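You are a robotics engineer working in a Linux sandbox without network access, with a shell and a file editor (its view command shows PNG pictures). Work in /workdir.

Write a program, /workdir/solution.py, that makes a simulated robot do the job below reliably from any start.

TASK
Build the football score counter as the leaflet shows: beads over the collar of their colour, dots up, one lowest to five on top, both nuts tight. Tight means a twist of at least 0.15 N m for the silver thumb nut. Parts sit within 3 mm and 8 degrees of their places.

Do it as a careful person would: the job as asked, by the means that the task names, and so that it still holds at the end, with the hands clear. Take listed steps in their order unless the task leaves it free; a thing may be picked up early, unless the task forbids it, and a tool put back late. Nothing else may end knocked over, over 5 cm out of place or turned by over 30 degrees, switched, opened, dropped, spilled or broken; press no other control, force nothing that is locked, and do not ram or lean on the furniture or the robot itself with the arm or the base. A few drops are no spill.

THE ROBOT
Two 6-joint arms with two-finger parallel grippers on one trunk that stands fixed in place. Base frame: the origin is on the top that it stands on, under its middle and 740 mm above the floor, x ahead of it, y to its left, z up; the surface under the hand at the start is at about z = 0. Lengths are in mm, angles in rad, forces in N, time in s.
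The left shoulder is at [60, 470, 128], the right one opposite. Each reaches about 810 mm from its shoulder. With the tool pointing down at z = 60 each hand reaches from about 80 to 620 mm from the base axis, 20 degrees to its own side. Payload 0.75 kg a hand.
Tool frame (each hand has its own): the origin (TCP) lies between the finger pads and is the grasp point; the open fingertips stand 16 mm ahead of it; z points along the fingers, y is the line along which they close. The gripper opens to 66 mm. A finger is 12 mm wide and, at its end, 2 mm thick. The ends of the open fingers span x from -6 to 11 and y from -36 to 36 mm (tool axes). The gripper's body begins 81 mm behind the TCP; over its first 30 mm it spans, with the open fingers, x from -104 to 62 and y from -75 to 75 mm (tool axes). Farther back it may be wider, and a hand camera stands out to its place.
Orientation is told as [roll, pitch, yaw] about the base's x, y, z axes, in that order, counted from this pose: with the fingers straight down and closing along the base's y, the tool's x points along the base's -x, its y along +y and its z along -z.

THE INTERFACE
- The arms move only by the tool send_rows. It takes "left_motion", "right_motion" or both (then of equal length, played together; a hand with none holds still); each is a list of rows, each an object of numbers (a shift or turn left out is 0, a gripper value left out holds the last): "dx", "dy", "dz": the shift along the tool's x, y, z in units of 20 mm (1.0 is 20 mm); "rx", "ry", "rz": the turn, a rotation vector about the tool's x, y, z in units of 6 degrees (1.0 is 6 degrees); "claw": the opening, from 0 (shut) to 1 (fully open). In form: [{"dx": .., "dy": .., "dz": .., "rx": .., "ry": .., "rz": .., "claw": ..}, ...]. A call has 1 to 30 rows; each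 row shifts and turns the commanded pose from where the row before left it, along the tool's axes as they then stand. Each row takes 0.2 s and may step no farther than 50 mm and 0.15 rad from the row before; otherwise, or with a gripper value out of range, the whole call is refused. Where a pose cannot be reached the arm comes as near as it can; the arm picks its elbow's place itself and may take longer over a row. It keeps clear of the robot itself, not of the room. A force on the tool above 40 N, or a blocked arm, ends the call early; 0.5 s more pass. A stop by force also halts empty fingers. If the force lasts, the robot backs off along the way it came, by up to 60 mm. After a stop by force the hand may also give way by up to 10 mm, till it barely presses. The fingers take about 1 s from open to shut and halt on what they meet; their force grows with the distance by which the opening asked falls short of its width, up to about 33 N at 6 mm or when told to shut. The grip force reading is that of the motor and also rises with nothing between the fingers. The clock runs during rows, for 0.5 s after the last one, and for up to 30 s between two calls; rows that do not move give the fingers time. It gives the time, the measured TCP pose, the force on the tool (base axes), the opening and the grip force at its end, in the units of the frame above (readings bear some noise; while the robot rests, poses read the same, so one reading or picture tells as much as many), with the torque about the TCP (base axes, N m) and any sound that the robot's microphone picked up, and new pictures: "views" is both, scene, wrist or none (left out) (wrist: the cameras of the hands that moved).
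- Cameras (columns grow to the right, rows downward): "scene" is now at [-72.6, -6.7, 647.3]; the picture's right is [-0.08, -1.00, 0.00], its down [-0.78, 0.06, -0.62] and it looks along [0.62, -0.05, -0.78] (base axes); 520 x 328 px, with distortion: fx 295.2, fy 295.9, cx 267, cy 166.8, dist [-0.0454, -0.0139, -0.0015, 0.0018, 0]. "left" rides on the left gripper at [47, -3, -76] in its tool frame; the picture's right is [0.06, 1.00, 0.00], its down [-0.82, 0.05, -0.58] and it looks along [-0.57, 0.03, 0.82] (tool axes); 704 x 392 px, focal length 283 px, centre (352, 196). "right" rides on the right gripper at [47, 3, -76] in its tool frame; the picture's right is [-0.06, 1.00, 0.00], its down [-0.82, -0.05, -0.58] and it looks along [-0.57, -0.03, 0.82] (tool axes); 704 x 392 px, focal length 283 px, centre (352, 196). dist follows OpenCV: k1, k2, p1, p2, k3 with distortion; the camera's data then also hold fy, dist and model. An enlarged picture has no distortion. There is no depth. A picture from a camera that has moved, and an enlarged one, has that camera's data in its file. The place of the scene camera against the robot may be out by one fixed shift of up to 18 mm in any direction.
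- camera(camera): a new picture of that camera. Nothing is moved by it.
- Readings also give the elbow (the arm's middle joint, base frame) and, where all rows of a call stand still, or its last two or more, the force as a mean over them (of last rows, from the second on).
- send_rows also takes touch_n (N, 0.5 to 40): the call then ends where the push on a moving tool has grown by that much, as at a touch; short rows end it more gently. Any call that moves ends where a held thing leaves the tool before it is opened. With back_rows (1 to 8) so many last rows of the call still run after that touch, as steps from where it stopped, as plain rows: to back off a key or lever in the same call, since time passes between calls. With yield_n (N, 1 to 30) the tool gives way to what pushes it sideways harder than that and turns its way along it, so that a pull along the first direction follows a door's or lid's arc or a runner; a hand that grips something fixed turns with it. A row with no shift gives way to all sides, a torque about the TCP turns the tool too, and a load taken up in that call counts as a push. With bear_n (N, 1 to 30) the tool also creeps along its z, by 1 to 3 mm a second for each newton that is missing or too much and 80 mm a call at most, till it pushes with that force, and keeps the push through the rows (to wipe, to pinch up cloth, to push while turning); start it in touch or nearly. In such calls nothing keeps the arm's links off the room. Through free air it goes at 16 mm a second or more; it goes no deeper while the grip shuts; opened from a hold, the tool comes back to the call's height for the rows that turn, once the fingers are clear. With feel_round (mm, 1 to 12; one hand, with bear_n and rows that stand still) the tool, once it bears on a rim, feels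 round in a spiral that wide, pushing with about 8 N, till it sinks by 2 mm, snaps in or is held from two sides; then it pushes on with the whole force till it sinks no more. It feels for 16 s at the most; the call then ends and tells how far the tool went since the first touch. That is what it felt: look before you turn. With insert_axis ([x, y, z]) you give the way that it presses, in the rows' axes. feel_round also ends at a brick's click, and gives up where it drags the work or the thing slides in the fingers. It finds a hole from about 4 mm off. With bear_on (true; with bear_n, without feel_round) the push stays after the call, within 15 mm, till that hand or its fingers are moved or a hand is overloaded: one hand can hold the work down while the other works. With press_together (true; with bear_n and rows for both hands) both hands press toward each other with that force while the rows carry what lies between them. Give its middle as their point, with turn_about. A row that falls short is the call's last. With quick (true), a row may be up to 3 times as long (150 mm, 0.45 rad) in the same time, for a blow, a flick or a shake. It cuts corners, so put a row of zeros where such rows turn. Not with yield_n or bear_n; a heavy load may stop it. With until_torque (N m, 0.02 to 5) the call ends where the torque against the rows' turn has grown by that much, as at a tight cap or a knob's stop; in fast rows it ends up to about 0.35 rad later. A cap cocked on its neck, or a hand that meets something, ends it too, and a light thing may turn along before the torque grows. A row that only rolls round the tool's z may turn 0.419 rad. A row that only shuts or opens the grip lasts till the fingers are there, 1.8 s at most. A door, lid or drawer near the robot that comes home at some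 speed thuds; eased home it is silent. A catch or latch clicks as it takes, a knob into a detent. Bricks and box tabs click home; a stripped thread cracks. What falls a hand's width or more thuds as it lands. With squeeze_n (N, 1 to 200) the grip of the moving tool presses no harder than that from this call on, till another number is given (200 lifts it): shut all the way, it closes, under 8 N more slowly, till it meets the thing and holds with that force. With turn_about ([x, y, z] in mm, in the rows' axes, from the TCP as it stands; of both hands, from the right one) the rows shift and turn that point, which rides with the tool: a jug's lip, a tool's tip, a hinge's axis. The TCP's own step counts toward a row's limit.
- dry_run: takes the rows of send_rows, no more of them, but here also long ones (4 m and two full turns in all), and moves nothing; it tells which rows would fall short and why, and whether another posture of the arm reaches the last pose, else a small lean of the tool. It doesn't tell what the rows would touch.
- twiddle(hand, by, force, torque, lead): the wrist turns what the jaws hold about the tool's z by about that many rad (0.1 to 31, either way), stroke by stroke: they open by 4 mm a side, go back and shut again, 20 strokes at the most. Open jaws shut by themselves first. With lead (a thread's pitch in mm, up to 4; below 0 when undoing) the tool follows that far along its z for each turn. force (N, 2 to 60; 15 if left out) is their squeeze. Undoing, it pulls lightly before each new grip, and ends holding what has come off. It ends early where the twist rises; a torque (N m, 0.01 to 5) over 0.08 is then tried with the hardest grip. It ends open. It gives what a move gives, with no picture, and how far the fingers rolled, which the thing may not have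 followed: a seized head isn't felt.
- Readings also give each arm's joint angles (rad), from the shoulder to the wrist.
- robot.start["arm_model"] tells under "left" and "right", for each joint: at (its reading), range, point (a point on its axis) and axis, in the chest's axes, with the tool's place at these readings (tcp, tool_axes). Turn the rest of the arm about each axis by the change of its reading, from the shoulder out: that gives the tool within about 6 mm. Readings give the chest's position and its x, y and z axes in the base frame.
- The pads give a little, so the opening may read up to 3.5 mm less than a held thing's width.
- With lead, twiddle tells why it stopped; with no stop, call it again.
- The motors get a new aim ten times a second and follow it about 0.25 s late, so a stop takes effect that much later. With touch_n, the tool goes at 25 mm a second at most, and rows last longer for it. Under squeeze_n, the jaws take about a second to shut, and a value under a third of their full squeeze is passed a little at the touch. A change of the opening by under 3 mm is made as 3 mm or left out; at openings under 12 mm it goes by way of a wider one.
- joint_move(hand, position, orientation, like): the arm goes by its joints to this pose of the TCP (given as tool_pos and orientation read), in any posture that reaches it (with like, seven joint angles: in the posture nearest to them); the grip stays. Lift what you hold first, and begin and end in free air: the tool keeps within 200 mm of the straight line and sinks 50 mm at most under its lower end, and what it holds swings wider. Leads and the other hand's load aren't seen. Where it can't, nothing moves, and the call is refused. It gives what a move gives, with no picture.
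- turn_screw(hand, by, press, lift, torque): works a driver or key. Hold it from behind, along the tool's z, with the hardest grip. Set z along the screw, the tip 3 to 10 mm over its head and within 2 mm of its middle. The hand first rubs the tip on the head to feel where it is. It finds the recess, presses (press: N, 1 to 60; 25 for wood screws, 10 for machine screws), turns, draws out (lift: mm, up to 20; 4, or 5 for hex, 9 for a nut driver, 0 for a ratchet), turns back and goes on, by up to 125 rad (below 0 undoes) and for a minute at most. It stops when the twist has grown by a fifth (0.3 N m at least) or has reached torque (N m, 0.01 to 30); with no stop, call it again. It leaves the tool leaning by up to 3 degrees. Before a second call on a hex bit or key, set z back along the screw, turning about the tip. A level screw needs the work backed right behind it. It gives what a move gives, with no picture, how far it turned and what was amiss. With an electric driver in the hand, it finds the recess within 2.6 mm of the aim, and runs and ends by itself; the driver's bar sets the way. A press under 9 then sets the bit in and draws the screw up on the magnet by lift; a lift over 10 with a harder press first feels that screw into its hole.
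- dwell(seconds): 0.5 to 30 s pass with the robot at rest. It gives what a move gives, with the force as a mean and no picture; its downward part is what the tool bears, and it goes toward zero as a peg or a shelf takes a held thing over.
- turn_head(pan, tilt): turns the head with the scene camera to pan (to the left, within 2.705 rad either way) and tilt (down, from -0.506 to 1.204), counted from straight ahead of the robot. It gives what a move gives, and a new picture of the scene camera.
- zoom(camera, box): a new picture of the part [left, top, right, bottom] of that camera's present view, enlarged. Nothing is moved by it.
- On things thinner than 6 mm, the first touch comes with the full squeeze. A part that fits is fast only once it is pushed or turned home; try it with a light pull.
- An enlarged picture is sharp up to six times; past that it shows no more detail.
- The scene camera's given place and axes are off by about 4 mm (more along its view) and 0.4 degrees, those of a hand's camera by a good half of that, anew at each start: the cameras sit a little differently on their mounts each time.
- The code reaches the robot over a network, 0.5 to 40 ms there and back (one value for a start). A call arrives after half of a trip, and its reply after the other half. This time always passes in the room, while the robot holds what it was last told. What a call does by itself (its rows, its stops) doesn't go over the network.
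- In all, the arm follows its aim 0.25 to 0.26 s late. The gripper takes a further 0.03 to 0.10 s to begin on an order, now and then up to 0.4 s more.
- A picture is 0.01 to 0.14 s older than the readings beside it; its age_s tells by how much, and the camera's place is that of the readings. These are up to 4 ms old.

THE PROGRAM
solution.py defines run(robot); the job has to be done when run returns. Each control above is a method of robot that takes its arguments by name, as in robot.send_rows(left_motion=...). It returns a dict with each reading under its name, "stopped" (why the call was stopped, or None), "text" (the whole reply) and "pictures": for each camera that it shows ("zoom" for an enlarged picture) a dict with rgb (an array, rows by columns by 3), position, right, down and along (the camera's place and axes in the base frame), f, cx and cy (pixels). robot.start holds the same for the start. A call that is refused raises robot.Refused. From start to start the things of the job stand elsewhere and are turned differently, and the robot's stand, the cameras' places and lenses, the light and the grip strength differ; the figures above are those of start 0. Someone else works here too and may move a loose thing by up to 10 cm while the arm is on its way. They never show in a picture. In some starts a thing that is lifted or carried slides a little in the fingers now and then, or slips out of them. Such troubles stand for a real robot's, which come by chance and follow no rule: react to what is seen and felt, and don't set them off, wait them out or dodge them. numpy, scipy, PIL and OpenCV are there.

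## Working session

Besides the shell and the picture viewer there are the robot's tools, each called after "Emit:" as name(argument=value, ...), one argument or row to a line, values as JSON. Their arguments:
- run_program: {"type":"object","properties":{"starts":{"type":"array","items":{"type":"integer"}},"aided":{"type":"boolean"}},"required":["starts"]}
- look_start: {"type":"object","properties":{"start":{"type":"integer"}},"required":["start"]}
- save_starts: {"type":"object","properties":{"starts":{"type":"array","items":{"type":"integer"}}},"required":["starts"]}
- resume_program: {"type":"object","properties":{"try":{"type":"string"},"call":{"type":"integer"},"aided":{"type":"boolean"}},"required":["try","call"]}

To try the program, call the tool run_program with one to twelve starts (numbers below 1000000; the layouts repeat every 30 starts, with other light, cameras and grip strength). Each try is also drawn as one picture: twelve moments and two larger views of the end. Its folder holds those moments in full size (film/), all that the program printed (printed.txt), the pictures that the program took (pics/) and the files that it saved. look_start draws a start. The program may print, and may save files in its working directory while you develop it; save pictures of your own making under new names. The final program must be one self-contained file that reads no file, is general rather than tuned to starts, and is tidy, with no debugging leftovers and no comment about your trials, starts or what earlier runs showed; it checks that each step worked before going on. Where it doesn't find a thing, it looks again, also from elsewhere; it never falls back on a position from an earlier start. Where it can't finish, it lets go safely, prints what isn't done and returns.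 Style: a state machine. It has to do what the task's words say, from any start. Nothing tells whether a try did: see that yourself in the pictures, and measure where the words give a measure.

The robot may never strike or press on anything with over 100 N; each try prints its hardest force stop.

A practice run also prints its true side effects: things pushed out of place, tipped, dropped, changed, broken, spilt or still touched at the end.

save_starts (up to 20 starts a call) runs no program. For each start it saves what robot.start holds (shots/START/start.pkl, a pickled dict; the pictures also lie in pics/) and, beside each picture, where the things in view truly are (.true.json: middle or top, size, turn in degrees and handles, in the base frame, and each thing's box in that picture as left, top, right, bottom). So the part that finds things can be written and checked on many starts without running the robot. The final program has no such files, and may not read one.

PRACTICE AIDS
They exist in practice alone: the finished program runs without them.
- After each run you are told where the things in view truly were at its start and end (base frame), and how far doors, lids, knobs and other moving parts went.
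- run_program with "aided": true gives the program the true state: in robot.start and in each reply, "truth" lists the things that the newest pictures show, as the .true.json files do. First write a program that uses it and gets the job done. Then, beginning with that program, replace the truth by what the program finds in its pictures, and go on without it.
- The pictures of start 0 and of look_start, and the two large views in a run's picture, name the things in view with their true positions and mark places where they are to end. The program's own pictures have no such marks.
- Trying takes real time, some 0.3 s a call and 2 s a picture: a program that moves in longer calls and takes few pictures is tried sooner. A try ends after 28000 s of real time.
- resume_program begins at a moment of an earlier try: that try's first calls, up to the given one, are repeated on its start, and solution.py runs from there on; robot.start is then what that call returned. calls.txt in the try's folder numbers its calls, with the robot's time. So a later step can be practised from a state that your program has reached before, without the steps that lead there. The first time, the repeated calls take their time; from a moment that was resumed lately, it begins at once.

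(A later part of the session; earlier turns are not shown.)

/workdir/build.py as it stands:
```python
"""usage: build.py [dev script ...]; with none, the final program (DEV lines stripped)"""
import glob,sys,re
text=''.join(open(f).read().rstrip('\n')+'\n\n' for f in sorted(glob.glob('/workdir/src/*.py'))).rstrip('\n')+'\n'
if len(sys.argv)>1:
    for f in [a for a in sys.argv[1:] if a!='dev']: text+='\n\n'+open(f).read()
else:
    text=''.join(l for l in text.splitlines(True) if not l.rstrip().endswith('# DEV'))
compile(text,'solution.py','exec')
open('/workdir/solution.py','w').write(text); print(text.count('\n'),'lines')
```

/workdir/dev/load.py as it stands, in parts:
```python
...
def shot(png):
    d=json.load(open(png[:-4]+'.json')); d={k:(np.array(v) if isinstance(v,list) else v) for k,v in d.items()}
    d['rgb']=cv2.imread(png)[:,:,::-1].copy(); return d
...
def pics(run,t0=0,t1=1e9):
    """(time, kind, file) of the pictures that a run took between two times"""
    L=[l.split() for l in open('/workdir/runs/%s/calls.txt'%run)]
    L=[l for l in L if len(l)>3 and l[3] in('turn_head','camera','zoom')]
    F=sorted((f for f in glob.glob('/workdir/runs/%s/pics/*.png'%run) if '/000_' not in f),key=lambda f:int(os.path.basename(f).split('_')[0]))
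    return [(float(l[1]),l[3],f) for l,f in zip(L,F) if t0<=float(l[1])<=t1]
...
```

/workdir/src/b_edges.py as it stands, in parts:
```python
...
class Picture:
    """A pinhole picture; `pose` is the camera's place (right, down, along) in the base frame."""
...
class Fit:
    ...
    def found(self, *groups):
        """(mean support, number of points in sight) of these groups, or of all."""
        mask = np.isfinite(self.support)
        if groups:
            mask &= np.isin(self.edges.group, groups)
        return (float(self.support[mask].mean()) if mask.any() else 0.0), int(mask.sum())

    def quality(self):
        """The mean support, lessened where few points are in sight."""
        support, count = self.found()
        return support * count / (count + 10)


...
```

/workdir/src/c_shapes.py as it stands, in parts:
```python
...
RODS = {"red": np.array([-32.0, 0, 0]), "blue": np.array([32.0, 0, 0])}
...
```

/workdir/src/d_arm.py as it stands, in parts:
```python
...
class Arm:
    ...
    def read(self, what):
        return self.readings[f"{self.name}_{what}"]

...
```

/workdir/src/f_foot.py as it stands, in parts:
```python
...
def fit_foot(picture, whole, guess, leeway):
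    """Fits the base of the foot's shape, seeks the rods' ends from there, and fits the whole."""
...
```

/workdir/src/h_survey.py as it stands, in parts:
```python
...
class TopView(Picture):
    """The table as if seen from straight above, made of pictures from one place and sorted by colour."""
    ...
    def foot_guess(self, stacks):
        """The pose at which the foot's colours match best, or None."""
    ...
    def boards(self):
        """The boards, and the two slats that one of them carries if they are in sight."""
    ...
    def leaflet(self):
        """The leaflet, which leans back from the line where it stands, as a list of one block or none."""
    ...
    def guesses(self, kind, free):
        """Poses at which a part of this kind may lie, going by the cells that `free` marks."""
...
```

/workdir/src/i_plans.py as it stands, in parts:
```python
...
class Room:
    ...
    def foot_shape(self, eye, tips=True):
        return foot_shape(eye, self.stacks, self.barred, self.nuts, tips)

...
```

```bash
cd /workdir && cat src/k_job.py
```

```text
# ---------------------------------------------------------------- the job

MOST_SETBACKS = 12    # in any one step


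class State(enum.Enum):
    """The states of the job; each is handled by the method of Job that has its name."""

    LOOK_AROUND, CALIBRATE, SURVEY, SHIFT_FOOT, FIND_PART, CHOOSE_GRASP, PICK = range(7)
    LAY_DOWN, AIM, THREAD, START_NUT, REACH_NUT, RUN_DOWN, TIGHTEN, RECOVER, GIVE_UP, END = range(7, 17)


class Job:
    def __init__(self, robot):
        readings = {key: value for key, value in robot.start.items() if key != "pictures"}
        self.arms = [Arm(robot, name, readings) for name in ("left", "right")]
        self.head, self.room = Head(robot), Room(self.arms)
        self.view, self.calibrated = None, False
        self.arm, self.plan = self.arms[0], None    # the arm at work, and what it is to do
        self.unchecked, self.released = None, False    # a part that was taken up, and whether it was put on
        self.nut, self.strokes, self.tight = None, 0, []
        self.setbacks, self.misses = 0, 0
        self.passed = collections.deque(maxlen=6)    # places at which the wanted part was lately sought in vain

    def run(self):
        state, why = State.LOOK_AROUND, "it does not get on"
        while state is not State.END:
            log(round(self.arm.readings["time_s"]), state.name)  # DEV
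            try:
                state = getattr(self, state.name.lower())()
            except (Trouble, self.arm.robot.Refused) as trouble:
                log("TROUBLE", round(self.arm.readings["time_s"]), state.name, self.wanted(), trouble)  # DEV
                self.setbacks, why = self.setbacks + 1, trouble
                state = State.END if state is State.GIVE_UP else State.RECOVER
            if self.setbacks > MOST_SETBACKS and state in (State.RECOVER, State.FIND_PART, State.SHIFT_FOOT):
                state = State.GIVE_UP
        left = self.left_to_do()
        print(f"Not done ({why}): {', '.join(left)}." if left else "The score counter is built and both nuts are tight.")

    # ---- what is to be done

    def wanted(self):
        """The part that the leaflet asks for next."""
        colour = min(RODS, key=self.room.stacks.get)
        if self.room.stacks[colour] < 5:
            return Part(colour, None, self.room.stacks[colour] + 1)
        return Part("nut" if self.room.barred else "bar", None)

    def left_to_do(self):
        beads = [f"{colour} bead {dots}" for dots in range(1, 6) for colour in RODS if dots > self.room.stacks[colour]]
        nuts = [f"a tight nut on the {colour} rod" for colour in RODS if colour not in self.tight]
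        return beads + ["the end bar"] * (not self.room.barred) + nuts

    def step_done(self):
        self.setbacks, self.misses, self.unchecked = 0, 0, None
        self.passed.clear()
        for arm in self.arms:
            arm.failed = []

    # ---- looking

    def see_foot(self, leeway):
        """Parks the arms and views the table. Gives an enlarged picture of the foot, and its pose in that."""
        for arm in self.arms:
            park(self.room, arm)
        self.head.turn((0.0, 0.25, -0.25)[self.misses % 3])
        self.view = self.head.top_view()
        for guess in (lambda: self.room.foot, lambda: self.view.foot_guess(self.room.stacks)):
            guess = guess()
            if guess is not None:
                picture = self.head.look(guess[:3, 3] + 85 * UP, 230)
                fit = fit_foot(picture, self.room.foot_shape, guess, [12, 12, leeway, 0.01, 0.01, 0.1])
                log("  scene foot", gap(guess, fit.pose)[:3], gap(guess, fit.pose)[3:] / RAD, np.array([fit.found(g)[0] for g in ("tip", "rod", "box", "collar")]))  # DEV
                if min(fit.found("box")[0], fit.found("collar")[0]) > 0.5:
                    return picture, fit.pose
        self.misses += 1
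        raise Trouble("the foot is not to be seen")

    def viewpoints(self):
        """Views of the table, each with the means to enlarge it: the head's, then the hands' from several places."""
        yield self.view, self.head.look
        behind = self.room.foot[:3, 3] + 110 * unit(self.room.foot[:3, 3])
        for self.arm in sorted(self.arms, key=lambda arm: norm(behind - arm.linkage.shoulder)):
            side = np.sign(self.arm.linkage.shoulder[1])
            for target in (behind, (200, 60 * side, 0), (380, 300 * side, 0)):
                postures = view_postures(self.arm, np.array(target, float), self.room.blocks(self.arm), (340,))
                if len(postures):
                    costs = strain(self.arm, postures) - 0.03 * self.arm.linkage.tool(postures)[:, 2, 3]
                    travel(self.arm, postures[costs.argmin()], self.room.blocks(self.arm), opening=FULL_OPENING)
                    yield TopView([self.arm.look()]), self.arm.look
            park(self.room, self.arm)

    def look_around(self):
        """Finds the foot and what stands about, well enough for the arms to come near."""
        self.room.foot = None
        _, foot = self.see_foot(15)
        self.head.shift[2] -= foot[2, 3]
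        self.room.foot, self.view = standing(*foot[:2, 3], yaw_of(foot)), self.head.top_view()
        self.room.take_in(self.view)
        return State.CALIBRATE

    def calibrate(self):
        """Learns the faults of the arms and of all cameras by looking at the foot from many sides."""
        room, sightings, first = self.room, [], self.room.foot
        for arm in self.arms:
            arm.faults = FAULTS_MEAN.copy()
        for self.arm in self.arms:
            arm = self.arm
            blocks = room.blocks(arm) + [post(room.rod(colour), 25, 0, ROD_TOP + 15) for colour in RODS]
            for posture in varied(view_postures(arm, room.foot[:3, 3] + 70 * UP, blocks, (260 + 12 * (self.setbacks % 3),)), 5):
                with contextlib.suppress(Blocked):
                    travel(arm, posture, blocks, 28)
                    picture = arm.look()
                    fit = fit_foot(picture, room.foot_shape, aim_at_collars(picture, room.foot), [20, 20, 20, 0.05, 0.05, 0.1])
                    log("  view", arm.name, fit.quality())  # DEV
                    if fit.quality() > 0.45:
                        sightings.append(Sighting(arm, picture, fit))
                        room.foot, off = solve_faults(self.arms, sightings, room.foot)
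            if sum(sighting.arm is arm for sighting in sightings) < 4 - self.setbacks // 3 or off.max() > 4:
                raise Trouble(f"the {arm.name} hand's camera does not show the foot as expected")
            park(room, arm)
        fit = fit_foot(self.head.look(first[:3, 3] + 85 * UP, 230), room.foot_shape, first, [12, 12, 3, 0.01, 0.01, 0.1])
        if fit.quality() < 0.5 or norm(gap(first, fit.pose)[:2]) > 3:
            raise Trouble("the foot has been moved")
        self.head.shift += apply(room.foot, FOOT_HEIGHT * UP) - apply(fit.pose, FOOT_HEIGHT * UP)
        log("  off", off, "shift", self.head.shift, "foot", room.foot[:2, 3], yaw_of(room.foot) / RAD)  # DEV
        for arm in self.arms:
            arm.linkage.limits[:, 0] = arm.faults[0] - SWIVEL, arm.faults[0] + SWIVEL
        self.calibrated = True
        self.step_done()
        return State.SURVEY

    def survey(self):
        """Looks the table over, checks the last step, and decides what comes next."""
        room = self.room
        room.part = None
        picture, foot = self.see_foot(1.5)
        seen = standing(*apply(foot, FOOT_HEIGHT * UP)[:2], yaw_of(foot))
        if norm(gap(room.foot, seen) * [1, 1, 0, 0, 0, 80]) > 2.5:
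            room.foot = seen
        room.take_in(self.view)
        log("  at", room.foot[:2, 3], yaw_of(room.foot) / RAD, "over", overreach(room, room.foot))  # DEV
        if self.arm.part:
            return State.AIM
        self.check(picture, foot)
        if not self.left_to_do():
            return State.END
        untouched = not any(room.stacks.values()) and not self.setbacks
        if (untouched and overreach(room, room.foot) > 0) or not can_finish(room):
            return State.SHIFT_FOOT
        return State.REACH_NUT if len(room.nuts) > len(self.tight) else State.FIND_PART

    def check(self, picture, foot):
        """Takes note of whether the part last taken up sits on the counter."""
        room, kind = self.room, self.unchecked and self.unchecked.kind
        if kind in RODS:
            shows = next_bead_shows(room, picture, foot, kind)
            if self.released if shows is None else shows:
                room.stacks[kind] += 1
                self.step_done()
        elif kind == "bar":
            room.barred = seat_error(self.head, self.unchecked, foot @ pose(None, SEATED_BAR * UP)) < 10
            if room.barred:
                self.step_done()
        elif kind == "nut":
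            seats = {colour: foot @ pose(None, RODS[colour] + SEATED_NUT * UP) for colour in RODS}
            room.nuts = [c for c in RODS if c in self.tight or seat_error(self.head, Part("nut", None), seats[c]) < 12]

    def find_part(self):
        wanted = self.wanted()
        for view, look in self.viewpoints():
            self.room.part = search(self.room, view, look, wanted, self.passed, self.misses % 2)
            if self.room.part:
                straightened(self.room.part)
                self.room.take_in(self.view)
                park(self.room, self.arm)
                return State.CHOOSE_GRASP
        self.misses, self.setbacks = self.misses + 1, self.setbacks + 2
        self.passed.clear()
        raise Trouble(f"{wanted} is not to be seen")

    # ---- taking parts

    def choose_grasp(self):
        """Takes the part so that it can be put on, or else so that it can be laid down better.
        Where it cannot be handed across, the foot is to come to the arm that can take it."""
        room, part = self.room, self.room.part
        options = grasps(room, part, self.arms)
        self.plan = direct_grasp(room, part, options)
        if options and not self.plan:
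            self.plan, able = relay_grasp(room, part, options), able_arms(room, part.kind)
            if all(option.arm not in able for option in options) and not room.barred and self.setbacks % 3 < 2:
                if not (self.plan and best_laying(room, self.plan.arm, part, self.plan.hold)[1]):
                    room.wish = options[0].arm, RODS.get(part.kind, np.zeros(3))
                    return State.SHIFT_FOOT
        if not self.plan:
            self.passed.append(part.centre)
            raise Trouble(f"{part} cannot be taken where it lies")
        if self.plan.arm is not self.arm:
            park(room, self.arm)
        self.arm = self.plan.arm
        log("  plan", room.part, room.part.centre, "tilt", room.part.tilt / RAD, self.arm.name, "cost", self.plan.cost, "hold", self.plan.hold[:3, 3], self.plan.hold[:3, 2] / RAD)  # DEV
        return State.PICK

    def pick(self):
        """Comes down on the part, looking twice on the way, grips it and lifts it."""
        room, arm, part, tool = self.room, self.arm, self.room.part, self.plan.tool
        planned, dots, posture = part.pose, part.dots, arm.linkage.posture(tool)
        arm.failed.append(posture)
        travel(arm, arm.linkage.posture(backed(tool, HOVER)), room.blocks(arm), opening=part.width + SPARE, then=[posture])
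        for reach, back in ((18, 16), (6, 0)):
            if not look_closely(arm, part, reach) or part.dots not in (dots, self.wanted().dots):
                self.passed.append(planned[:3, 3])
                raise Trouble(f"{self.wanted()} is not where it was seen")
            straightened(part)
            if back and (norm(part.centre - planned[:3, 3]) > 12 or angle(part.pose[:3, 2], planned[:3, 2]) > 0.25
                         or part.dots != dots) and self.setbacks < 6:
                self.setbacks += 1
                arm.failed.pop()
                return State.CHOOSE_GRASP
            tool = nearest_turn(round_about(part.pose, self.plan.hold, 360 if part.round else 2), tool)
            arm.way_out = backed(tool, HOVER)
            arm.glide(backed(tool, back), 60 if back else 30)
        miss = gap(arm.tool, tool)[:3]  # DEV
        arm.trim(tool)
        log("  miss", miss, gap(arm.tool, tool)[:3])  # DEV
        arm.grip(0)
        if not arm.holds(part):
            raise Trouble(f"the fingers have missed {part}")
        arm.part, arm.hold, arm.way_out = part, inv(arm.tool) @ part.pose, moved(arm.tool, LIFT * UP)
        room.part, self.unchecked, self.released = None, part, False
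        arm.glide(arm.way_out)
        arm.way_out = None
        regauge(arm)
        arm.failed.pop()
        return State.AIM

    def lay_down(self):
        """Lays the held part on a bare spot, from where it can be taken better."""
        room, arm = self.room, self.arm
        self.setbacks += 1
        laying, _ = best_laying(room, arm, arm.part, arm.hold)
        if not laying:
            raise Trouble(f"there is no place for {arm.part}")
        log("  lay", arm.part, laying.tool[:3, 3], "tilt", angle((laying.tool @ arm.hold)[:3, 2], UP) / RAD, "tool", angle(laying.tool[:3, 2], -UP) / RAD, laying.cost)  # DEV
        posture, above = arm.linkage.posture([laying.tool, moved(laying.tool, LIFT * UP)])
        arm.failed.append(posture)
        travel(arm, above, room.blocks(arm), then=[posture])
        arm.way_out = moved(laying.tool, LIFT * UP)
        arm.glide(laying.tool, 35)
        arm.trim(laying.tool)
        arm.let_go(arm.part.width + SPARE)
        arm.glide(backed(laying.tool, HOVER))
        arm.way_out, self.unchecked = None, None
        arm.failed.pop()
        rise(room, arm)
        return State.SURVEY

    # ---- putting parts on

    def aim(self):
        """Carries the held part over its rod, where it measures both anew."""
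        room, arm, part = self.room, self.arm, self.arm.part
        fitting = best_fitting(room, arm, part, arm.hold) if part.dots == self.wanted().dots else None
        if not fitting or len(arm.failed) % 4 == 3:
            return State.LAY_DOWN
        posture, colours = arm.linkage.posture(fitting.tool), [fitting.colour] if part.round else list(RODS)
        arm.failed.append(posture)
        rise(room, arm)
        sights = sight_postures(room, arm, colours, posture)[self.setbacks % 3::3]
        for sight, least in zip(sights, (0.5, 0.45, 0.3)):
            travel(arm, sight, room.blocks(arm))
            regauge(arm)
            picture = arm.look()
            arm.cover(picture, part=True)
            if sight_foot(room, picture, colours, least):
                break
        else:
            raise Trouble("the rod is not where it was seen")
        arm.failed.pop()
        if not best_fitting(room, arm, part, arm.hold):
            return State.LAY_DOWN
        self.plan = cheapest([fitting_on(room, arm, part, fitting.colour, arm.hold, posture)])
        if not self.plan:
            raise Trouble(f"{part} has slid in the fingers")
        arm.failed.append(posture)
        log("  fit", self.plan.colour, "cost", self.plan.cost, "lowest", self.plan.lowest, arm.linkage.posture(self.plan.tool))  # DEV
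        travel(arm, arm.linkage.posture(self.over(ROD_TOP + 14)), room.blocks(arm), 12,
               then=arm.linkage.posture([self.over(self.plan.lowest)]))
        arm.way_out = self.over(ROD_TOP + 14)
        arm.glide(self.over(ROD_TOP + 3), 30)
        miss = (arm.tool @ arm.hold - self.plan.tool @ arm.hold)[:2, 3]
        log("  over", miss)  # DEV
        if part.kind not in RODS or norm(miss) > 1.2:
            arm.settle(self.over(ROD_TOP + 3), apply(arm.hold, -part.half[2] * UP), 0.8 if part.kind in RODS else 0.5)
        return State.START_NUT if part.kind == "nut" else State.THREAD

    def over(self, level):
        """The tool's pose that has the underside of the held part at this height on its rod."""
        return moved(self.plan.tool, UP * (level - ROD_TOP))

    def thread(self):
        """Slides a bead down its rod, or the bar onto the rods' shoulders, and lets go."""
        arm, part = self.arm, self.arm.part
        levels = (ROD_TOP - 14, SHOULDER - 14, self.plan.lowest + 1) if part.round else (ROD_TOP - 11, SHOULDER - 1)
        for level in levels:
            arm.glide(self.over(level), 25 if level > SHOULDER - 20 else 50)
            if underside(arm) > level + 2.5:
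                arm.trim(self.over(level))
            log("  down", level, (arm.tool @ arm.hold - self.over(level) @ arm.hold)[:3, 3], arm.read("wrist_force"))  # DEV
            if underside(arm) > level + (6 if part.round else 4.5):
                raise Trouble(f"{part} does not go down")
        if not arm.holds(part):
            raise Trouble(f"{part} has left the fingers")
        arm.let_go(part.width + 10)
        self.released = True
        arm.glide(self.over(ROD_TOP + 22), 90)
        arm.way_out = None
        return State.SURVEY

    def start_nut(self):
        """Sets the nut on the thread and gives it a first turn."""
        room, arm = self.room, self.arm
        arm.glide(self.over(ROD_TOP - 4), 10)
        if underside(arm) > ROD_TOP + 0.4:
            arm.trim(self.over(ROD_TOP - 4))
        if underside(arm) > ROD_TOP + 0.4 + 0.3 * self.setbacks:
            raise Trouble("the nut does not find the thread")
        log("  set", (arm.tool @ arm.hold - self.over(ROD_TOP) @ arm.hold)[:3, 3], arm.read("wrist_force"))  # DEV
        arm.roll(roll_range(room, arm, arm.tool)[1] - arm.posture[5], 0.18)
        log("  turned", (arm.tool @ arm.hold - self.over(ROD_TOP) @ arm.hold)[:3, 3], arm.read("wrist_force"))  # DEV
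        self.nut, self.strokes = arm.part, 0
        self.nut.pose, arm.part, arm.way_out = arm.tool @ arm.hold, None, moved(arm.tool, 25 * UP)
        room.nuts.append(self.plan.colour)
        return State.RUN_DOWN

    def reach_nut(self):
        """Brings an open hand round a nut that is on its rod but not yet tight."""
        room, colour = self.room, next(c for c in self.room.nuts if c not in self.tight)
        self.nut, self.strokes = Part("nut", pose(None, room.rod(colour, SEATED_NUT + 4))), 0
        plans = {arm: fitting_on(room, arm, self.nut, colour, plain_hold(self.nut)) for arm in self.arms}
        self.arm = arm = min(plans, key=lambda a: plans[a].cost)
        self.plan = plans[arm]
        if not np.isfinite(self.plan.cost):
            raise Trouble("the nut is out of reach")
        travel(arm, arm.linkage.posture(self.over(ROD_TOP + 14)), room.blocks(arm), opening=50)
        if not look_closely(arm, self.nut, 12):
            raise Trouble("the nut is not where it was seen")
        arm.way_out = arm.tool
        arm.glide(nearest_turn(round_about(pose(None, self.nut.centre), plain_hold(self.nut), 360), arm.tool), 25)
        return State.RUN_DOWN

    def run_down(self):
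        """One stroke with a light grip; it ends early where the nut meets the bar."""
        room, arm = self.room, self.arm
        first, last = roll_range(room, arm, arm.tool)
        grip_nut(room, arm, self.plan.colour, self.nut, first, 10)
        self.strokes += last - first
        if self.strokes > 90:
            raise Trouble("the nut does not run down")
        stopped = arm.roll(last - arm.posture[5], 0.18, until_torque=0.08)
        log("  stroke to", arm.posture[5], stopped, arm.read("torque"))  # DEV
        arm.way_out = moved(arm.tool, 25 * UP)
        return State.TIGHTEN if stopped or self.strokes > 55 else State.RUN_DOWN

    def tighten(self):
        room, arm, colour = self.room, self.arm, self.plan.colour
        first, last = roll_range(room, arm, arm.tool)
        for press in (8, 13):
            grip_nut(room, arm, colour, self.nut, np.clip(arm.posture[5] - 0.3, first, last - 1.0), 200)
            twist = twist_home(arm, press) if self.nut.centre[2] < SEATED_NUT + 3 else 0.0
            if twist < 0.14:
                return State.RUN_DOWN
            if twist > TIGHT - 0.06:
                break
        if twist < 0.22:
            raise Trouble("the nut cannot be made tight")
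        arm.synced = False
        arm.let_go(44)
        self.tight.append(colour)
        self.step_done()
        arm.glide(arm.way_out)
        arm.way_out = None
        return State.SURVEY

    def shift_foot(self):
        """Takes the foot by a rod, and slides it to where the hands can stand over both rods."""
        room = self.room
        self.setbacks += 1
        plan, room.wish = best_shift(room), None
        if not plan:
            if self.wanted().kind in RODS or can_finish(room):
                return State.FIND_PART
            raise Trouble("the foot cannot be brought within reach")
        self.arm, arm, held = plan.arm, plan.arm, inv(room.foot) @ plan.tool
        log("  shift", plan.by[:2], gap(room.foot, dragged(room.foot, plan.colour, plan.by))[[0, 1, 5]], arm.name, plan.colour, plan.tool[:3, 3], "lean", angle(plan.tool[:3, 2], -UP) / RAD, plan.cost)  # DEV
        arm.failed.append(arm.linkage.posture(plan.tool))
        travel(arm, arm.linkage.posture(backed(plan.tool, HOVER)), room.blocks(arm), opening=36, then=arm.failed[-1:])
        fit = fit_foot(arm.look(), room.foot_shape, room.foot, [4, 4, 1, 0.004, 0.004, 0.04])
        log("  foot by", gap(room.foot, fit.pose), fit.found())  # DEV
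        if fit.quality() < 0.4:
            raise Trouble("the foot is not where it was seen")
        room.foot = standing(*fit.pose[:2, 3], yaw_of(fit.pose))
        tool = room.foot @ held
        arm.way_out = backed(tool, HOVER)
        arm.glide(tool, 40)
        arm.trim(tool)
        arm.grip(0)
        if abs(arm.opening - 2 * ROD_RADIUS + 1) > 4:
            raise Trouble("the fingers have missed the rod")
        try:
            arm.glide(moved(tool, 3 * UP), 15)
            arm.glide(moved(tool, plan.by + 3 * UP), 25)
            arm.trim(moved(tool, plan.by + 3 * UP))
            arm.glide(moved(tool, plan.by), 15)
        finally:
            log("  dragged", gap(tool, arm.tool)[:3], arm.read("wrist_force"))  # DEV
            room.foot, arm.way_out = dragged(room.foot, plan.colour, gap(tool, arm.tool)[:3]), backed(arm.tool, HOVER)
        arm.synced = False
        arm.let_go(36)
        arm.glide(arm.way_out)
        arm.way_out = None
        arm.failed.pop()
        rise(room, arm)
        return State.SURVEY

    # ---- when something has gone wrong

    def recover(self):
        """Frees the hand, so that the table can be looked over anew."""
        arm, way_out = self.arm, self.arm.way_out
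        arm.synced = False
        arm.sync()
        if arm.part and not arm.holds(arm.part):
            arm.part = None
        if not arm.part:
            arm.let_go(max(arm.opening, 46))
        arm.way_out = None
        if way_out is not None:
            arm.glide(way_out, 40)
        rise(self.room, arm)
        return State.SURVEY if self.calibrated else State.LOOK_AROUND

    def give_up(self):
        """Lays down what is held, and takes the hands away."""
        for step in [self.recover, self.lay_down] * 4:
            with contextlib.suppress(Trouble, self.arm.robot.Refused):
                if self.arm.part or step == self.recover:
                    step()
        for arm in self.arms:
            park(self.room, arm)
        return State.END


def run(robot):
    Job(robot).run()
```

```bash
cd /workdir && ls runs/030_start104/pics | head -40 && cat > tmp/smoke.py <<'E'
exec(open('/workdir/dev/load.py').read())
os.chdir('/tmp')
run='030_start104'
P=pics(run)
print(len(P),[ (p[0],p[1]) for p in P])
k=next(i for i,p in enumerate(P) if p[1]=='camera')
view=TopView([Picture(shot(p[2])) for p in P[k:k+7]])
st=dict.fromkeys(RODS,0)
g=view.foot_guess(st); print(g)
pic=Picture(shot(P[-1][2]))
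f=fit_foot(pic,lambda eye,tips=True:foot_shape(eye,st,False,[],tips),g,[12,12,15,.01,.01,.1])
print(f.pose,f.quality(),f.found('tip'))
print(len(view.boards()),view.leaflet())
for kind in ('red','blue','nut','bar'): print(kind,len(view.guesses(kind,view.table&view.seen)))
E
python tmp/smoke.py; python build.py dev
```

```text
000_left.json
000_left.png
000_right.json
000_right.png
000_scene.json
000_scene.png
006_scene.json
006_scene.png
007_scene.json
007_scene.png
008_zoom.json
008_zoom.png
009_zoom.json
009_zoom.png
010_zoom.json
010_zoom.png
011_zoom.json
011_zoom.png
012_zoom.json
012_zoom.png
013_zoom.json
013_zoom.png
014_zoom.json
014_zoom.png
9 [(8.3, 'turn_head'), (8.3, 'camera'), (8.5, 'zoom'), (8.5, 'zoom'), (8.5, 'zoom'), (8.6, 'zoom'), (8.6, 'zoom'), (8.6, 'zoom'), (9.1, 'zoom')]
[[  0.87   0.5    0.   291.  ]
 [ -0.5    0.87   0.    84.  ]
 [  0.     0.     1.     0.  ]
 [  0.     0.     0.     1.  ]]
[[  0.83   0.56  -0.   285.85]
 [ -0.56   0.83  -0.    80.84]
 [ -0.     0.     1.    10.64]
 [  0.     0.     0.     1.  ]] 0.7923873551711731 (0.846400648570674, 100)
4 [<__main__.Block object at 0x7f6345e2a650>]
red 9
blue 6
nut 9
bar 6
2430 lines
```

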